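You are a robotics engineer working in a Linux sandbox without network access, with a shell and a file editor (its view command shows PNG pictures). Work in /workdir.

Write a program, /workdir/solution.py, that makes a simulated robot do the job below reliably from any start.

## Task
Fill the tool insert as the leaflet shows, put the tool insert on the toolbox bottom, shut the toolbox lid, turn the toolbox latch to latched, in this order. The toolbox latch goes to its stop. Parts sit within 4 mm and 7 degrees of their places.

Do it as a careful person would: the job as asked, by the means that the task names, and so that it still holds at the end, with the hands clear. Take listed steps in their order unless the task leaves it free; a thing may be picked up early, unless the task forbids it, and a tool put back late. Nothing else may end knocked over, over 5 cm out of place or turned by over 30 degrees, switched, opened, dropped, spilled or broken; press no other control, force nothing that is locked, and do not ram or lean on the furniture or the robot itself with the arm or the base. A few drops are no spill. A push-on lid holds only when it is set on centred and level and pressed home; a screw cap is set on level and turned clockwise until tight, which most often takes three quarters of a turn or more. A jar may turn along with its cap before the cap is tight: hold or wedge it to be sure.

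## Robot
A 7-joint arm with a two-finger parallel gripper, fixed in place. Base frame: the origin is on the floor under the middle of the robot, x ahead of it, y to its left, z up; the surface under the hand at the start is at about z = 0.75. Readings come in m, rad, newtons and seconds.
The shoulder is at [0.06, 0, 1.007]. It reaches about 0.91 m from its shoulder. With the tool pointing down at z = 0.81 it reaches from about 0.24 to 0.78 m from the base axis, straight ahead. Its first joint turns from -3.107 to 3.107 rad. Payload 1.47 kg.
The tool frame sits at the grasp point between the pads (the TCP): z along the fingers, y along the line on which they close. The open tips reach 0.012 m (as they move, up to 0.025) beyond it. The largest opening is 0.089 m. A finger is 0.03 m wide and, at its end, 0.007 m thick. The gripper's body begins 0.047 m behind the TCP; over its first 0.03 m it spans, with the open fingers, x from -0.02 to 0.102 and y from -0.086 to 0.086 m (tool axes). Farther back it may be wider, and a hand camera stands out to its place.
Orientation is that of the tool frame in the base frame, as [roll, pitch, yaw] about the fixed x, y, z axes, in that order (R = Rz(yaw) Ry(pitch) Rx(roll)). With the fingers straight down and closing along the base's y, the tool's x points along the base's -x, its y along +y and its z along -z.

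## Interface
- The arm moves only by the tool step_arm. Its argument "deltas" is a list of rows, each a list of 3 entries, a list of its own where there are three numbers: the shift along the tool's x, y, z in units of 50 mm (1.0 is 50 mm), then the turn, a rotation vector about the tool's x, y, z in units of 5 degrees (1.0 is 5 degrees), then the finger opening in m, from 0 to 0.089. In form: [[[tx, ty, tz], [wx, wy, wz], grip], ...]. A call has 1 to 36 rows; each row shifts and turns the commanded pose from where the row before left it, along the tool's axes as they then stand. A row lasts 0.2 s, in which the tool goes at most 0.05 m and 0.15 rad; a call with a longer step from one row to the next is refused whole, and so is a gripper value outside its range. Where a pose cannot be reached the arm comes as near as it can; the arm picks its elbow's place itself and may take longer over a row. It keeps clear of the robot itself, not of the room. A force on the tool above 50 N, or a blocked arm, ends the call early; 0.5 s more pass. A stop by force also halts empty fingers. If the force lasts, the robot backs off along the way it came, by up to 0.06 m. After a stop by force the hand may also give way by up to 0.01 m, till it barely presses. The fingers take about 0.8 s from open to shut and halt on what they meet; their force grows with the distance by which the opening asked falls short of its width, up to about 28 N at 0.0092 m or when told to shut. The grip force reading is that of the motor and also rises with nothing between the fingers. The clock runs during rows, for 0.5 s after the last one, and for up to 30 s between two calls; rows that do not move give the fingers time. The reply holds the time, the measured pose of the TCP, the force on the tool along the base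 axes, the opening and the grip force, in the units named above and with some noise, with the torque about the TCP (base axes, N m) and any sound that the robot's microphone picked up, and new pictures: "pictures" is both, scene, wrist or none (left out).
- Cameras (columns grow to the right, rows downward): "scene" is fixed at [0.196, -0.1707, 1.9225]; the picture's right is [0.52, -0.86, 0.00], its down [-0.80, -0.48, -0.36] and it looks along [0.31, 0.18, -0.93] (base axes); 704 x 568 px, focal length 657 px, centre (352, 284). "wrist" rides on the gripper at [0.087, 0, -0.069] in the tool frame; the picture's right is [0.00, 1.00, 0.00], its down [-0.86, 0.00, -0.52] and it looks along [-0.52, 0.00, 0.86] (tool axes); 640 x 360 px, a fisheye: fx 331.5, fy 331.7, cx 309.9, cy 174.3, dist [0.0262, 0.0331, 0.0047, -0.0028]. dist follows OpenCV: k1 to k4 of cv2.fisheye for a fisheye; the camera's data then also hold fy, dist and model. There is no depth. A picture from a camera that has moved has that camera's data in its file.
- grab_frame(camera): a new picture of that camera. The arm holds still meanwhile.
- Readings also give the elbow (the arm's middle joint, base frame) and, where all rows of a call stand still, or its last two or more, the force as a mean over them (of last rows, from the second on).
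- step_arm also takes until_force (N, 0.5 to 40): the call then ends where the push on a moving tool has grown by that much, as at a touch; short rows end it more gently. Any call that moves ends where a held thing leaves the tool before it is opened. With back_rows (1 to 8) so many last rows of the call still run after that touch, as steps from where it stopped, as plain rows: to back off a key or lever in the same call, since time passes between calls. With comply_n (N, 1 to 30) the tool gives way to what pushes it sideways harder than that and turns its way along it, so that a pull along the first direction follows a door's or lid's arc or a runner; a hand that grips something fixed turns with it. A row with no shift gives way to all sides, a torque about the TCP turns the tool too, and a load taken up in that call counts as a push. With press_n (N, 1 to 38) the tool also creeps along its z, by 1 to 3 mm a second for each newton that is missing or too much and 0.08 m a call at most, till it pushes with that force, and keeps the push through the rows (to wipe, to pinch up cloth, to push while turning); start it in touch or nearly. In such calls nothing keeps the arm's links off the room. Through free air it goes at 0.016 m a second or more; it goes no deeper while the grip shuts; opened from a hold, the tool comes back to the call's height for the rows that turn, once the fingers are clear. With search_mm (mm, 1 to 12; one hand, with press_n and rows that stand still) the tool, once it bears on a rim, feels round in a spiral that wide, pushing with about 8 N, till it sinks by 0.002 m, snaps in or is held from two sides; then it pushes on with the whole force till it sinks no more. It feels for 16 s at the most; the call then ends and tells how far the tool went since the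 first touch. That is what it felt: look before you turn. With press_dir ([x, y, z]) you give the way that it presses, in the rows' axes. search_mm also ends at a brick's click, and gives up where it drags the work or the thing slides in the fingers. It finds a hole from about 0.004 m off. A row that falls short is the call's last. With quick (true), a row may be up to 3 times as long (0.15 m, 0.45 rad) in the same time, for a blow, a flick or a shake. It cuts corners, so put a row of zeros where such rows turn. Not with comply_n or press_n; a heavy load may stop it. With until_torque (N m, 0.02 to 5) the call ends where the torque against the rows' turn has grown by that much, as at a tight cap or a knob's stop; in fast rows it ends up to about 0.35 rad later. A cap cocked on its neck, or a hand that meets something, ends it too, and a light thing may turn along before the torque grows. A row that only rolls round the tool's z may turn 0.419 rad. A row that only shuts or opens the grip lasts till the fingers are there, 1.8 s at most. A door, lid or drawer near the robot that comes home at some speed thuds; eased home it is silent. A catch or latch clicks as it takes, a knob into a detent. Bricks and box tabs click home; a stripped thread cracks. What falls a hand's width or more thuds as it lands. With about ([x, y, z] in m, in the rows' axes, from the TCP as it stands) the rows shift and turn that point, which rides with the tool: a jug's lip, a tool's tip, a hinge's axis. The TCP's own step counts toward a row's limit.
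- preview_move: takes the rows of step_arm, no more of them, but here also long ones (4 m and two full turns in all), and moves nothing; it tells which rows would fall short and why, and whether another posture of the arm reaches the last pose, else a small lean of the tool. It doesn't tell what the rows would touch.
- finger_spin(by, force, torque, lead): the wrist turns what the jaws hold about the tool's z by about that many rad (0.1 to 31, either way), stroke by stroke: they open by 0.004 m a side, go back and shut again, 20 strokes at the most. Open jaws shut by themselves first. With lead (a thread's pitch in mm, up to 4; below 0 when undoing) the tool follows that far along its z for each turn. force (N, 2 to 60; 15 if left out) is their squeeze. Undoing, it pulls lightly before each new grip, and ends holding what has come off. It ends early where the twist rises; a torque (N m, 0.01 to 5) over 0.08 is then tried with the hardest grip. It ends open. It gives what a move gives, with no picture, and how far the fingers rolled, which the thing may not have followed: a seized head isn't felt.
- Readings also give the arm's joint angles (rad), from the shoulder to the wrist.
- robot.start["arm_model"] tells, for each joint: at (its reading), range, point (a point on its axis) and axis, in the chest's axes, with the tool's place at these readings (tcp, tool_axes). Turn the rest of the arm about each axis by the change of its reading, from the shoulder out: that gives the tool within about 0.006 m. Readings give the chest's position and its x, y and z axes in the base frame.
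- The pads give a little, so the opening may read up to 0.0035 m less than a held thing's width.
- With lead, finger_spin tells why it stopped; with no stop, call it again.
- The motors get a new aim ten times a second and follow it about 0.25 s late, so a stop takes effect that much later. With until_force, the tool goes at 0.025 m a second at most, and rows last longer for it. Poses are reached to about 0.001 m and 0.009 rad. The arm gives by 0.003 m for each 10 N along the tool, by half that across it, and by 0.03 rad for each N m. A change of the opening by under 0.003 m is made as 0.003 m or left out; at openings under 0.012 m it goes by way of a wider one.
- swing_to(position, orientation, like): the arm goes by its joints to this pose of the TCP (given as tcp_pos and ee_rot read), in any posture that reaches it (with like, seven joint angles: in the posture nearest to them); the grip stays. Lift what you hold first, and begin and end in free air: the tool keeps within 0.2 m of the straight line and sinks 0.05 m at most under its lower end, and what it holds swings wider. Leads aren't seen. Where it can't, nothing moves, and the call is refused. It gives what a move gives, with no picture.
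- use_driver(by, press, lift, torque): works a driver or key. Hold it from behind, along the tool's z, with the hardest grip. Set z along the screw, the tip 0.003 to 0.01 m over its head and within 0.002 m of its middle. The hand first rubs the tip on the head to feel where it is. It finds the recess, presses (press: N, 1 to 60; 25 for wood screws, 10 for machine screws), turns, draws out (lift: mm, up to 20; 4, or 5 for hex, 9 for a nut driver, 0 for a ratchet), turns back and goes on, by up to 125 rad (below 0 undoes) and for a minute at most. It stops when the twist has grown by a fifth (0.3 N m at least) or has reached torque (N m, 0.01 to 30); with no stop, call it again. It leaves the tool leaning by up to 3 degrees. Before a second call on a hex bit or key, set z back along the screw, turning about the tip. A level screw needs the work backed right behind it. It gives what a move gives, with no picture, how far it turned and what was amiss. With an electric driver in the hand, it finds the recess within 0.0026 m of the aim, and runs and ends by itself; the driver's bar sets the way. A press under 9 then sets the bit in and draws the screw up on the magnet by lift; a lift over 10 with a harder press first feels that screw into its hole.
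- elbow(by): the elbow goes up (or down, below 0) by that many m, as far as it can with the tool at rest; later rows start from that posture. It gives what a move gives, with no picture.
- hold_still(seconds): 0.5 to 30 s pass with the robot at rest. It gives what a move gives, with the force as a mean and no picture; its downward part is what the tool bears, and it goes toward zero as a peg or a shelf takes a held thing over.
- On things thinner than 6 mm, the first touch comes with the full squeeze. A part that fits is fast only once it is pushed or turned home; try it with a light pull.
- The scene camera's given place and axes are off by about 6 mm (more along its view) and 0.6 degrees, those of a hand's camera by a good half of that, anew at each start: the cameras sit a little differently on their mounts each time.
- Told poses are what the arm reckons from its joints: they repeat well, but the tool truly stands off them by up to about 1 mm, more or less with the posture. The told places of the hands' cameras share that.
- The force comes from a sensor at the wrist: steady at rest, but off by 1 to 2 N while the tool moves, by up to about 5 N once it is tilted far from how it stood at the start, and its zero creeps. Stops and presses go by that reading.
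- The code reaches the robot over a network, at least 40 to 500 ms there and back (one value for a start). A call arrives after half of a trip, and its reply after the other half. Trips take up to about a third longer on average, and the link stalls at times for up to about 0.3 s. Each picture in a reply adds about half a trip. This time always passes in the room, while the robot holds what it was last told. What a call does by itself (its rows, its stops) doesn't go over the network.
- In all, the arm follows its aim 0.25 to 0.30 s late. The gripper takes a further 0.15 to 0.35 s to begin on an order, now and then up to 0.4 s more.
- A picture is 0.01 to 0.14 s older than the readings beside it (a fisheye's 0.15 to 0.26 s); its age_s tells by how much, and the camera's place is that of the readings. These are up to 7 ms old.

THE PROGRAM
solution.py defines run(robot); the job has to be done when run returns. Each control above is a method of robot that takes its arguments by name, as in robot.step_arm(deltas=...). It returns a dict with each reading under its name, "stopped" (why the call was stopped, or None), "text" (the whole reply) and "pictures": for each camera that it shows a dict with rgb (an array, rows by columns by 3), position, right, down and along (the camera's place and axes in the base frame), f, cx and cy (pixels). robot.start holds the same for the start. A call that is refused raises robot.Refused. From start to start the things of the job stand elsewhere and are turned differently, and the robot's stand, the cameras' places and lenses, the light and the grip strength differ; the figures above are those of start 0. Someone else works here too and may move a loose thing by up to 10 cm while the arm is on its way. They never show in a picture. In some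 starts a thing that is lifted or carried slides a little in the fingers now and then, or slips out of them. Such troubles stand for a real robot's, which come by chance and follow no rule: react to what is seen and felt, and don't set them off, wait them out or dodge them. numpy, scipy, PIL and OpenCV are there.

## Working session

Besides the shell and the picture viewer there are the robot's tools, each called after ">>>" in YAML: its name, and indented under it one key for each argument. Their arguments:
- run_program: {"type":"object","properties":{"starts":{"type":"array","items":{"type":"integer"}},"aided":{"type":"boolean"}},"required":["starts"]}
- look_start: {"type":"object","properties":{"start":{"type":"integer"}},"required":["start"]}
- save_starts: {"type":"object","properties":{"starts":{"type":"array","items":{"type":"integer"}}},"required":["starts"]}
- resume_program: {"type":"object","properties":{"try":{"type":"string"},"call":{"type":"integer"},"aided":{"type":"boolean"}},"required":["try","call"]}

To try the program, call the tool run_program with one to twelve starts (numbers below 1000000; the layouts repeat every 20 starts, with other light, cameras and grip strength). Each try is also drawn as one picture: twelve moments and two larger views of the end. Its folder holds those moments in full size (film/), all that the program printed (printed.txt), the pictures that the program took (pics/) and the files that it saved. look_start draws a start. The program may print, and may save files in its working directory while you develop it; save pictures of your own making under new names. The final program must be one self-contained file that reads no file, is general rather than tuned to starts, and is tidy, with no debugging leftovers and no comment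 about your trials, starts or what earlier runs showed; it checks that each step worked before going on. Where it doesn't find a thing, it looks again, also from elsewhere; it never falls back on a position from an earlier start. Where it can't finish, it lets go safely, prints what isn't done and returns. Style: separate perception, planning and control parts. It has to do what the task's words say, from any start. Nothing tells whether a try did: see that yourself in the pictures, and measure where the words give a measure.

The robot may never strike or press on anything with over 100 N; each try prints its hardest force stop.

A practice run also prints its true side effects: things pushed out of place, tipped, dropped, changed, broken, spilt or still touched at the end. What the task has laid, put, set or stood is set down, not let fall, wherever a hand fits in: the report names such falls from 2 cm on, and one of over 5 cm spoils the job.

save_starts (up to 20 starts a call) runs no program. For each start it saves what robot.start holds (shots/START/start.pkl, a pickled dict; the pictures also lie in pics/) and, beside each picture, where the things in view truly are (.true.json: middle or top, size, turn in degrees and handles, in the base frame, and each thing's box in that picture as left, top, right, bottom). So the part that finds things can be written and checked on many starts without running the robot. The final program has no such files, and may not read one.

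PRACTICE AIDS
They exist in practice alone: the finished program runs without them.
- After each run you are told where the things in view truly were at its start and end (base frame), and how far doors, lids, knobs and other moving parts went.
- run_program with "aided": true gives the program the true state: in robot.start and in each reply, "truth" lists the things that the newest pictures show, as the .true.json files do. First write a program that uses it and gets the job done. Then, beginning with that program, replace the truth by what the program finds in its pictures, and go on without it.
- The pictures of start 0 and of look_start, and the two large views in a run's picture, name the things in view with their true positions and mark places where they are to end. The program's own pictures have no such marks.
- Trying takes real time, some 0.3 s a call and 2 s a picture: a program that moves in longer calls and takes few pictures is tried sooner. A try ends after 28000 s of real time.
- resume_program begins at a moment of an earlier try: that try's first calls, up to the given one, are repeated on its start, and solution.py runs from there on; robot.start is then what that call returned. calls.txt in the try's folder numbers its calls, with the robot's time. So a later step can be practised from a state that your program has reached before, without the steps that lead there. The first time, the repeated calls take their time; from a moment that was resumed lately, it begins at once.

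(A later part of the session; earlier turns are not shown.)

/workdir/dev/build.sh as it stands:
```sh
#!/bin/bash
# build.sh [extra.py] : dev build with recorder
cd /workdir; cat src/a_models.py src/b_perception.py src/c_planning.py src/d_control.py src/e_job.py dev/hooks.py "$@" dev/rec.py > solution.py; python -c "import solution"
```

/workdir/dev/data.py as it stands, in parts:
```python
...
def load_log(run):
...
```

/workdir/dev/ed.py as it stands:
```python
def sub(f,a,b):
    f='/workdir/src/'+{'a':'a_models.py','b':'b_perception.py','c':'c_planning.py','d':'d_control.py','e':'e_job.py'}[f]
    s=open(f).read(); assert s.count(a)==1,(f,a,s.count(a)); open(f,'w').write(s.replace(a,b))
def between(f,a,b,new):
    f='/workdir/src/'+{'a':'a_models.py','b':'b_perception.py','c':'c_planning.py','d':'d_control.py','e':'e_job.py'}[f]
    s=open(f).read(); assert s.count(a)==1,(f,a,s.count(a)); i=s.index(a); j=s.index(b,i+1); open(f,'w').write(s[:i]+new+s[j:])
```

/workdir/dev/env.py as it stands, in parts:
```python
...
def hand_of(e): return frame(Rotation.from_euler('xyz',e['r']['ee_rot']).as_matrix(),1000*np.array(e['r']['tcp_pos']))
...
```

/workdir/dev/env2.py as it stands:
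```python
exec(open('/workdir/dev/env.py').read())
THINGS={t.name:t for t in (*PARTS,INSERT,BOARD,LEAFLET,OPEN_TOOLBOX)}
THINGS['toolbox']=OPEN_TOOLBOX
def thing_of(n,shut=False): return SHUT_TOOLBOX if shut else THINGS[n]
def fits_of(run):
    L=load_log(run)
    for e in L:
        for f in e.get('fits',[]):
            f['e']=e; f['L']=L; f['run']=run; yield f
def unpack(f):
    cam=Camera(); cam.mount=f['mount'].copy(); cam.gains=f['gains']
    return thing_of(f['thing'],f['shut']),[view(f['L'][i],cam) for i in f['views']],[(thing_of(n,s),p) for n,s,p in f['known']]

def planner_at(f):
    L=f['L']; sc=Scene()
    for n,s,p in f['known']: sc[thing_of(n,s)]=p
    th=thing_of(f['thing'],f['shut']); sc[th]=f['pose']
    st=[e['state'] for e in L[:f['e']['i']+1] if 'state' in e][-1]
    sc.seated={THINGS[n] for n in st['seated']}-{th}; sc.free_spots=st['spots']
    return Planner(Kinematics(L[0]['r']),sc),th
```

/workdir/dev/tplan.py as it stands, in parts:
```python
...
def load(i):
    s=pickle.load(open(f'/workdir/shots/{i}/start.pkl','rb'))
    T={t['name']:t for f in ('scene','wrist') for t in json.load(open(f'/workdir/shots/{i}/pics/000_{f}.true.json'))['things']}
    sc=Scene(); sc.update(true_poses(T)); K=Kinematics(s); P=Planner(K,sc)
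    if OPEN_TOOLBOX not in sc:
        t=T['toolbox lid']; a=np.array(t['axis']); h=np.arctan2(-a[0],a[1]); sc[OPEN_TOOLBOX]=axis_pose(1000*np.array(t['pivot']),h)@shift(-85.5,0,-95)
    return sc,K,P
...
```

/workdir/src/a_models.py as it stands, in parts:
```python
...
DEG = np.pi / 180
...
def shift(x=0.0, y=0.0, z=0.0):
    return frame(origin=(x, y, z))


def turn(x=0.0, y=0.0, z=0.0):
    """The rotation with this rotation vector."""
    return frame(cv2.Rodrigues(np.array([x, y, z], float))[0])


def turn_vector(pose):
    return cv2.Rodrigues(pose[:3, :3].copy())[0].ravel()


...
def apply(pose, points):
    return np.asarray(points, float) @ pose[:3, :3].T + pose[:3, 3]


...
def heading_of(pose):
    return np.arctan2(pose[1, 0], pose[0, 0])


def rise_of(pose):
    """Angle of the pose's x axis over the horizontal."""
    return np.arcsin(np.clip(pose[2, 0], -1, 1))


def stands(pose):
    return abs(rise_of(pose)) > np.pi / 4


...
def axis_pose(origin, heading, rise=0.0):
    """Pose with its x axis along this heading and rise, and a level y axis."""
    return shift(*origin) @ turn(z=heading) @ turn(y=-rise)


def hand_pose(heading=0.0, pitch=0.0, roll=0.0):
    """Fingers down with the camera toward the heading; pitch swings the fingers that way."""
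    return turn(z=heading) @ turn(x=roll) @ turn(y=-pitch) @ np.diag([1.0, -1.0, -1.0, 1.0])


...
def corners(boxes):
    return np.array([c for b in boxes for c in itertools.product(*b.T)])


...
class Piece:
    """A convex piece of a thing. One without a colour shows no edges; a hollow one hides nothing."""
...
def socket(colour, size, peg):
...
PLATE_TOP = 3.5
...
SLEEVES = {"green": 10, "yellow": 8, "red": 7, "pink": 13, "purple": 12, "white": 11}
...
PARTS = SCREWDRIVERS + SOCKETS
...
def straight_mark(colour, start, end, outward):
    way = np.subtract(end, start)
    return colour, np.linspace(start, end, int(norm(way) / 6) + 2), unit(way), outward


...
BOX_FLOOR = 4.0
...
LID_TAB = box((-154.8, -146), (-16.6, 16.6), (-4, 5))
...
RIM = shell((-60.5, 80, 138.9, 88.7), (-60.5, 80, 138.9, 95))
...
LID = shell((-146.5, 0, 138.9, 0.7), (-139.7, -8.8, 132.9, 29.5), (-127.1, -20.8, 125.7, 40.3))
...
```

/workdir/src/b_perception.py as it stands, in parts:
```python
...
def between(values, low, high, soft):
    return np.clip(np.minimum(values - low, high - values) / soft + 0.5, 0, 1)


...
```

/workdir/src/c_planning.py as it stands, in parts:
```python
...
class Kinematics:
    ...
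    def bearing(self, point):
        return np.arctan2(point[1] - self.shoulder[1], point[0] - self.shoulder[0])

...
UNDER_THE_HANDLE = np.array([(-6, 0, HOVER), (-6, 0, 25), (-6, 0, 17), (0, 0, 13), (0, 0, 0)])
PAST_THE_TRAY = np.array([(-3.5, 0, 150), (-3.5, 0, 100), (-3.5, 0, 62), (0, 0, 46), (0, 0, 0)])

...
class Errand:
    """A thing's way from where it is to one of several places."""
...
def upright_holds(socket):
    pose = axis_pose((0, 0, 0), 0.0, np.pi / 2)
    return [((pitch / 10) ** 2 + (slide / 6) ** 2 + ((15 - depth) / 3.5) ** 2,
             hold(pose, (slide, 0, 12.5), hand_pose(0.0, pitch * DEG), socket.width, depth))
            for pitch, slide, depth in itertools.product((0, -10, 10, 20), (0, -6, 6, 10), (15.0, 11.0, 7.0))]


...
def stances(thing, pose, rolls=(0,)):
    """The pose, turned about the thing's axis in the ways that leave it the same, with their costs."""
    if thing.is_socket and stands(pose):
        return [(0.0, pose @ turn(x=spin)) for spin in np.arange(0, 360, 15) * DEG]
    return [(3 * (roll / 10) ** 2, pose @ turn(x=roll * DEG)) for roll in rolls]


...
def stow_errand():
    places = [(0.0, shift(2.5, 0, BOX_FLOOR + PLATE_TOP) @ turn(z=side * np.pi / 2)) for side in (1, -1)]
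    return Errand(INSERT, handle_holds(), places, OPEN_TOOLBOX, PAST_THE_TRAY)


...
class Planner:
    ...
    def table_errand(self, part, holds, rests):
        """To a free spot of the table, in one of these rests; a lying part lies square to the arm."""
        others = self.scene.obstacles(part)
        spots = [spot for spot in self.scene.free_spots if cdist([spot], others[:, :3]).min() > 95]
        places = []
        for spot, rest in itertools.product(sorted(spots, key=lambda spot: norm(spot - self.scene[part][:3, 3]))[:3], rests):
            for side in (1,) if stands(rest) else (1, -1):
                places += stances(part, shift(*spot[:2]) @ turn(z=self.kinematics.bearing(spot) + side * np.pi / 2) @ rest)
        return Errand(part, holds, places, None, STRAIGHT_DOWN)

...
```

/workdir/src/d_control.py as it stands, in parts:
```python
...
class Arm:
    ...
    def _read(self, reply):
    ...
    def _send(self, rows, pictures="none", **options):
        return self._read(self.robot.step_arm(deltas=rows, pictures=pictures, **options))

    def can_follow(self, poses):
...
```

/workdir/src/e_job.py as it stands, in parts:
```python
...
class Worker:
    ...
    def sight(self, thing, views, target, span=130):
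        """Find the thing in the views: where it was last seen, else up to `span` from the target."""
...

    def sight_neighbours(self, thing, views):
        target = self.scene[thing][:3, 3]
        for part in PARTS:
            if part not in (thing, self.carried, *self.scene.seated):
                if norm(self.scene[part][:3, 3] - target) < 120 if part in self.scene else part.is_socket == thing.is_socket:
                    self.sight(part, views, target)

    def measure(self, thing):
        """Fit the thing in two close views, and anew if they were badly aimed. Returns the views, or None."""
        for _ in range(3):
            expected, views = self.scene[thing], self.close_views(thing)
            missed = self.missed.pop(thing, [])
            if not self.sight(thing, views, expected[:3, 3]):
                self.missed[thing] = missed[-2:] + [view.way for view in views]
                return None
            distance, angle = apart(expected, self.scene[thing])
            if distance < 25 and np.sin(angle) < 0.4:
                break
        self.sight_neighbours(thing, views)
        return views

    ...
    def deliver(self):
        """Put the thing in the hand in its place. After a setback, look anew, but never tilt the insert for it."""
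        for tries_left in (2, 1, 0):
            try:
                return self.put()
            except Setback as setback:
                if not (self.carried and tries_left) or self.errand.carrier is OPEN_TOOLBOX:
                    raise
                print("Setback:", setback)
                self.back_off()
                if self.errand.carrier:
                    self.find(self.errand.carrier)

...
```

```bash
cd /workdir; cat > /tmp/t3.py <<'E'
exec(open('/workdir/dev/env2.py').read())
import glob
for run in sorted(glob.glob('/workdir/runs/02[023]_*')):
    run=os.path.basename(run); L=load_log(run)
    for e in L:
        if e['kw'].get('search_mm'):
            i=e['i']; print(run,i,[l for l in e['r']['text'].split('\n') if not l.startswith(('t:','tcp','ee_','wrist','mean','moment','finger_g','grasp','joint','elbow','chest'))][:3])
            H=hand_of(e); print('  before',hand_of(L[i-1])[:3,3].round(1),'after',H[:3,3].round(1))
            for k in (1,2):
                x=L[i+k]
                if 'deltas' not in x['kw']: break
                for t,w,g in x['kw']['deltas']: H=H@shift(*50*np.array(t))@turn(*5*DEG*np.array(w))
                print('  cmd',H[:3,3].round(1),'got',hand_of(x)[:3,3].round(1),'rot',(turn_vector(inv(H)@hand_of(x))/DEG).round(1),x['r']['stopped'])
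E
python /tmp/t3.py | cut -c1-330
```

```text
020_start71 297 ['the tool went since the first touch: [-0.0032, 0.0013, -0.0092]', 'stopped in row 5: it sank and bears again, or is held from two sides; the commanded pose is now the measured one']
  before [571.    2.5 803. ] after [568.4   3.8 793.5]
  cmd [568.4   3.8 793.5] got [568.4   3.8 793.5] rot [-0.1  0.1  0.1] None
  cmd [570.8   2.8 860.6] got [570.9   2.8 860.7] rot [-0.1 -0.3 -0. ] None
020_start72 217 ['the tool went since the first touch: [-0.0011, -0.0002, -0.0094]', 'stopped in row 5: it sank and bears again, or is held from two sides; the commanded pose is now the measured one']
  before [536.3 -77.2 798.8] after [535.9 -77.5 789.5]
  cmd [535.9 -77.5 789.5] got [535.9 -77.5 789.5] rot [0. 0. 0.] None
  cmd [536.4 -77.6 857.8] got [535.9 -77.2 857.4] rot [ 0.1  0.3 -0. ] None
020_start78 260 ['the tool went since the first touch: [-0.004, -0.0051, -0.0019]']
  before [630.5 -91.8 798.6] after [626.6 -96.7 796.6]
  cmd [626.6 -96.7 865.5] got [623.5 -97.3 859.7] rot [ 0.1 -0.5 -0.1] None
022_start75 162 ['the tool went since the first touch: [-0.0003, 0.0002, -0.0101]', 'stopped in row 5: it sank and bears again, or is held from two sides; the commanded pose is now the measured one']
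  before [541.9 -58.8 804.3] after [541.4 -58.7 793.8]
  cmd [541.4 -58.7 865.5] got [543.  -59.4 866.6] rot [ 0.1 -0.1 -0.1] None
023_start80 141 ['the tool went since the first touch: [-0.0031, -0.0006, -0.0009]']
  before [549.1 -13.1 796.9] after [546.1 -13.6 786.6]
  cmd [546.1 -13.6 786.6] got [546.1 -13.6 786.7] rot [0. 0. 0.] None
  cmd [548.9 -13.6 858.7] got [546.4 -10.8 853.2] rot [ 0.4  0.  -1.2] None
023_start80 198 ['the tool went since the first touch: [-0.0026, -0.0004, -0.0093]', 'stopped in row 5: it sank and bears again, or is held from two sides; the commanded pose is now the measured one']
  before [570.8  48.5 798.6] after [568.1  48.2 789.1]
  cmd [568.1  48.2 789.1] got [568.1  48.2 789.1] rot [0. 0. 0.] None
  cmd [569.8  48.  860.2] got [569.9  47.5 860.1] rot [ 0.4 -0.1  0.1] None
```

```bash
cd /workdir; cat src/a_models.py src/b_perception.py src/c_planning.py src/d_control.py src/e_job.py > /tmp/final.py; awk 'length>120{print FNR": "length}' /tmp/final.py | tr '\n' ' '; echo; python -m pyflakes /tmp/final.py 2>&1 | head; python - <<'E'
import ast,re,collections
s=open('/tmp/final.py').read(); t=ast.parse(s)
names=[n.name for n in ast.walk(t) if isinstance(n,(ast.FunctionDef,ast.ClassDef))]
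names+=[x.id for n in t.body if isinstance(n,ast.Assign) for tg in n.targets for x in ast.walk(tg) if isinstance(x,ast.Name)]
for n in sorted(set(names)):
    if len(re.findall(r'\b'+n+r'\b',s))<2: print('unused',n)
for f in ast.walk(t):
    if isinstance(f,ast.FunctionDef):
        used={x.id for x in ast.walk(f) if isinstance(x,ast.Name) and isinstance(x.ctx,ast.Load)}
        for a in f.args.args:
            if a.arg not in used and a.arg!='self': print('unused arg',f.name,a.arg)
        for x in ast.walk(f):
            if isinstance(x,ast.Name) and isinstance(x.ctx,ast.Store) and x.id not in used and x.id!='_': print('unused var',f.name,x.id)
E
for f in src/*.py; do awk -v f=$f 'length>120{print f":"FNR": "$0}' $f; done; tail -c 200 src/a_models.py | od -c | tail -2
```

```text
240: 124 324: 124 331: 123 758: 121 1025: 121 1380: 125 1382: 123 1390: 123 1624: 125 
python3.13: No module named pyflakes
unused __post_init__
unused var best_aligned score
unused var best_aligned score
src/a_models.py:240: SOCKETS = tuple(socket(*sleeve, peg) for sleeve, peg in zip(SLEEVES.items(), itertools.product((69.3, 99.3), (-33, 0, 33))))
src/a_models.py:324:     pieces = [Piece(RIM, "black", hollow=True), Piece(apply(lid, LID), "lid"), Piece(apply(lid, corners([LID_TAB])), "lid"),
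src/a_models.py:331:     marks += [straight_mark("white", (-40, y, BOX_FLOOR), (58, y, BOX_FLOOR), (0, np.sign(y), 0)) for y in (-124.4, 124.4)]
src/b_perception.py:394:         turned = [axis_pose(guess[:3, 3], heading_of(guess) + spin * DEG, rise_of(guess)) for spin in range(-30, 31, 15)]
src/c_planning.py:144:     local = local[((local[:, :3] > boxes.min(axis=(0, 1)) - pad) & (local[:, :3] < boxes.max(axis=(0, 1)) + pad)).all(1)]
src/c_planning.py:499:         for spot, rest in itertools.product(sorted(spots, key=lambda spot: norm(spot - self.scene[part][:3, 3]))[:3], rests):
src/c_planning.py:501:                 places += stances(part, shift(*spot[:2]) @ turn(z=self.kinematics.bearing(spot) + side * np.pi / 2) @ rest)
src/c_planning.py:509:         return self.table_errand(part, [(cost, held @ flip) for cost, held in upright_holds(part)], [part.rests[0] @ flip])
src/e_job.py:131:                 if norm(self.scene[part][:3, 3] - target) < 120 if part in self.scene else part.is_socket == thing.is_socket:
0000300   8   2   )   )   ]  \n  \n  \n
0000310
```

```bash
cd /workdir; cat > /tmp/e3.py <<'E'
exec(open('/workdir/dev/ed.py').read())
sub('a','''SOCKETS = tuple(socket(*sleeve, peg) for sleeve, peg in zip(SLEEVES.items(), itertools.product((69.3, 99.3), (-33, 0, 33))))
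''','''PEGS = tuple(itertools.product((69.3, 99.3), (-33, 0, 33)))
SOCKETS = tuple(socket(colour, size, peg) for (colour, size), peg in zip(SLEEVES.items(), PEGS))
''')
sub('a','''    pieces = [Piece(RIM, "black", hollow=True), Piece(apply(lid, LID), "lid"), Piece(apply(lid, corners([LID_TAB])), "lid"),
''','''    pieces = [Piece(RIM, "black", hollow=True), Piece(apply(lid, LID), "lid"),
              Piece(apply(lid, corners([LID_TAB])), "lid"),
''')
sub('a','''    marks += [straight_mark("white", (-40, y, BOX_FLOOR), (58, y, BOX_FLOOR), (0, np.sign(y), 0)) for y in (-124.4, 124.4)]
''','''    marks += [straight_mark("white", (-40, y, BOX_FLOOR), (58, y, BOX_FLOOR), (0, np.sign(y), 0))
              for y in (-124.4, 124.4)]
''')
sub('a','''def hand_pose(heading=0.0, pitch=0.0, roll=0.0):''','''def hand_pose(heading=0.0, pitch=0.0):''')
sub('a','''turn(z=heading) @ turn(x=roll) @ turn(y=-pitch)''','''turn(z=heading) @ turn(y=-pitch)''')
sub('b','''        turned = [axis_pose(guess[:3, 3], heading_of(guess) + spin * DEG, rise_of(guess)) for spin in range(-30, 31, 15)]
        span = np.arange(-10, 10.1, 1.0)
''','''        headings, span = heading_of(guess) + np.arange(-30, 31, 15) * DEG, np.arange(-10, 10.1, 1.0)
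        turned = [axis_pose(guess[:3, 3], heading, rise_of(guess)) for heading in headings]
''')
sub('c','''    local = local[((local[:, :3] > boxes.min(axis=(0, 1)) - pad) & (local[:, :3] < boxes.max(axis=(0, 1)) + pad)).all(1)]
''','''    near = (local[:, :3] > boxes.min(axis=(0, 1)) - pad) & (local[:, :3] < boxes.max(axis=(0, 1)) + pad)
    local = local[near.all(axis=1)]
''')
between('c','''        places = []
        for spot, rest in''','''        return Errand(part, holds, places, None''','''        spots.sort(key=lambda spot: norm(spot - self.scene[part][:3, 3]))
        places = []
        for spot, rest in itertools.product(spots[:3], rests):
            for side in (90,) if stands(rest) else (90, -90):
                places += stances(part, shift(*spot[:2]) @ turn(z=self.kinematics.bearing(spot) + side * DEG) @ rest)
''')
sub('c','''        return self.table_errand(part, [(cost, held @ flip) for cost, held in upright_holds(part)], [part.rests[0] @ flip])
''','''        holds = [(cost, held @ flip) for cost, held in upright_holds(part)]
        return self.table_errand(part, holds, [part.rests[0] @ flip])
''')
between('e','    def sight_neighbours(self, thing, views):','    def measure(self, thing):','''    def sight_neighbours(self, thing, views):
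        """Find the loose parts that were last seen near the thing, and those of its kind not yet seen."""
        target = self.scene[thing][:3, 3]
        for part in PARTS:
            near = norm(self.scene[part][:3, 3] - target) < 120 if part in self.scene else None
            likely = part.is_socket == thing.is_socket if near is None else near
            if likely and part not in (thing, self.carried, *self.scene.seated):
                self.sight(part, views, target)

''')
sub('e','''            near = norm(self.scene[part][:3, 3] - target) < 120 if part in self.scene else None
            likely = part.is_socket == thing.is_socket if near is None else near
            if likely and''','''            if part in self.scene:
                may_be_near = norm(self.scene[part][:3, 3] - target) < 120
            else:
                may_be_near = part.is_socket == thing.is_socket
            if may_be_near and''')
sub('d','''        return self._read(self.robot.step_arm(deltas=rows, pictures=pictures, **options))
''','''        return self._read(self.robot.step_arm(deltas=rows, pictures=pictures, **options))
''')
sub('e','''            except Setback as setback:
                trouble = setback''','''            except (Setback, self.arm.robot.Refused) as setback:
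                trouble = setback''')
E
python /tmp/e3.py; grep -n 'hand_pose(.*,.*,' src/*.py | grep -v 'hold(' | cut -c1-160; dev/build.sh; cat > dev/final.sh <<'E'
#!/bin/bash
cd /workdir; cat src/a_models.py src/b_perception.py src/c_planning.py src/d_control.py src/e_job.py > solution.py; python -c "import solution"; awk 'length>120{print FNR": "length}' solution.py; md5sum solution.py
E
chmod +x dev/final.sh; for f in src/*.py; do tail -c 30 $f | od -c | tail -3 | head -2 | cut -c9- | tr -d ' \n'; echo; done
```

```text
src/c_planning.py:282:    return shift(*apply(lid_pose(angle), (-150.8, 0, 4.5))) @ hand_pose(0.0, pitch) @ shift(12.5, 0, -21.5)
src/c_planning.py:296:    pinch = shift(*apply(turn(y=8 * DEG), (0, 0, -24))) @ hand_pose(0.0, 70 * DEG) @ shift(-4, 0, -18)
src/c_planning.py:302:    return [shift(*LATCH_PIVOT) @ shift(x, 0, z) @ hand_pose(0.0, 70 * DEG) @ shift(-15.5, 0, -25)
src/c_planning.py:308:    pinch = shift(z=12) @ hand_pose(0.0, 4 * DEG) @ shift(-15.5, 0, -24.5)
),(-20,20),(-150,-82))]\n\n\n
tch)andchance.mean()>0.9]\n
s.get)ifrooms[other]<35)\n\n
rist")["pictures"]["wrist"]\n\n\n
(robot):\nJob(robot).run()\n
```

```bash
cd /workdir; python - <<'E'
for f in 'a_models b_perception c_planning d_control'.split():
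    p=f'/workdir/src/{f}.py'; s=open(p).read().rstrip('\n')+'\n\n\n'; open(p,'w').write(s)
import json,glob
f=sorted(glob.glob('/workdir/shots/0/pics/*scene*true.json'))[0]
T=json.load(open(f)); T=T if isinstance(T,list) else T.get('things',T)
for t in T:
    if 'bottom' in t['name'] or 'insert' in t['name'] or 'big' in t['name']: print(t)
E
```

```text
{'name': 'tool insert', 'centre': [0.482, 0.04, 0.782], 'size': [0.228, 0.101, 0.064], 'yaw': -17.0, 'tilt': 0, 'foot_top_z': [0.75, 0.814], 'handles': [[0.533, 0.025, 0.805]], 'box': [271, 278, 400, 396]}
{'name': 'big cross-head screwdriver', 'centre': [0.495, -0.257, 0.76], 'size': [0.159, 0.028, 0.024], 'yaw': -97.0, 'tilt': 3, 'foot_top_z': [0.744, 0.776], 'box': [445, 379, 522, 440]}
{'name': 'toolbox bottom', 'top': [0.545, 0.333, 0.754], 'size': [0.232, 0.092], 'yaw': -106.0}
```

View /workdir/start0/pics/000_scene.png

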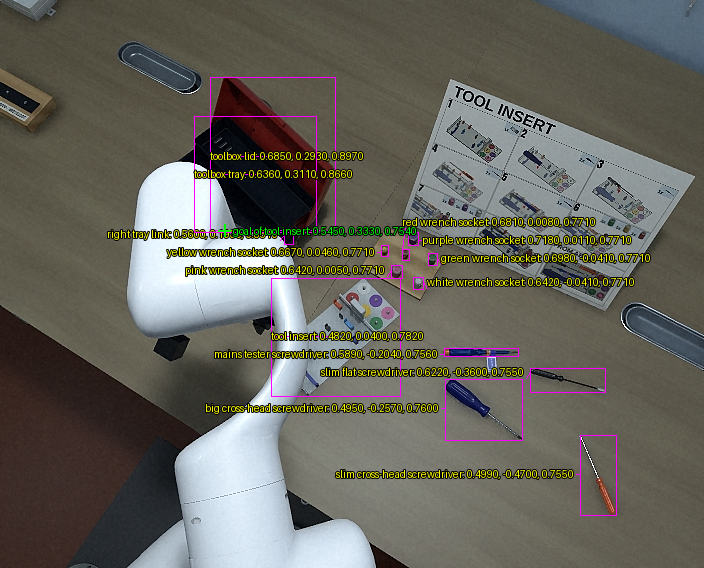

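```bash
cd /workdir; cat > /tmp/e4.py <<'E'
exec(open('/workdir/dev/ed.py').read())
sub('c','[(-3.5, 0, 150), (-3.5, 0, 100), (-3.5, 0, 62), (0, 0, 46), (0, 0, 0)]','[(-3, 0, 150), (-3, 0, 100), (-3, 0, 62), (0, 0, 46), (0, 0, 0)]')
sub('c','shift(2.5, 0, BOX_FLOOR + PLATE_TOP)','shift(2, 0, BOX_FLOOR + PLATE_TOP)')
E
python /tmp/e4.py; dev/build.sh
```

```text
(no output)
```

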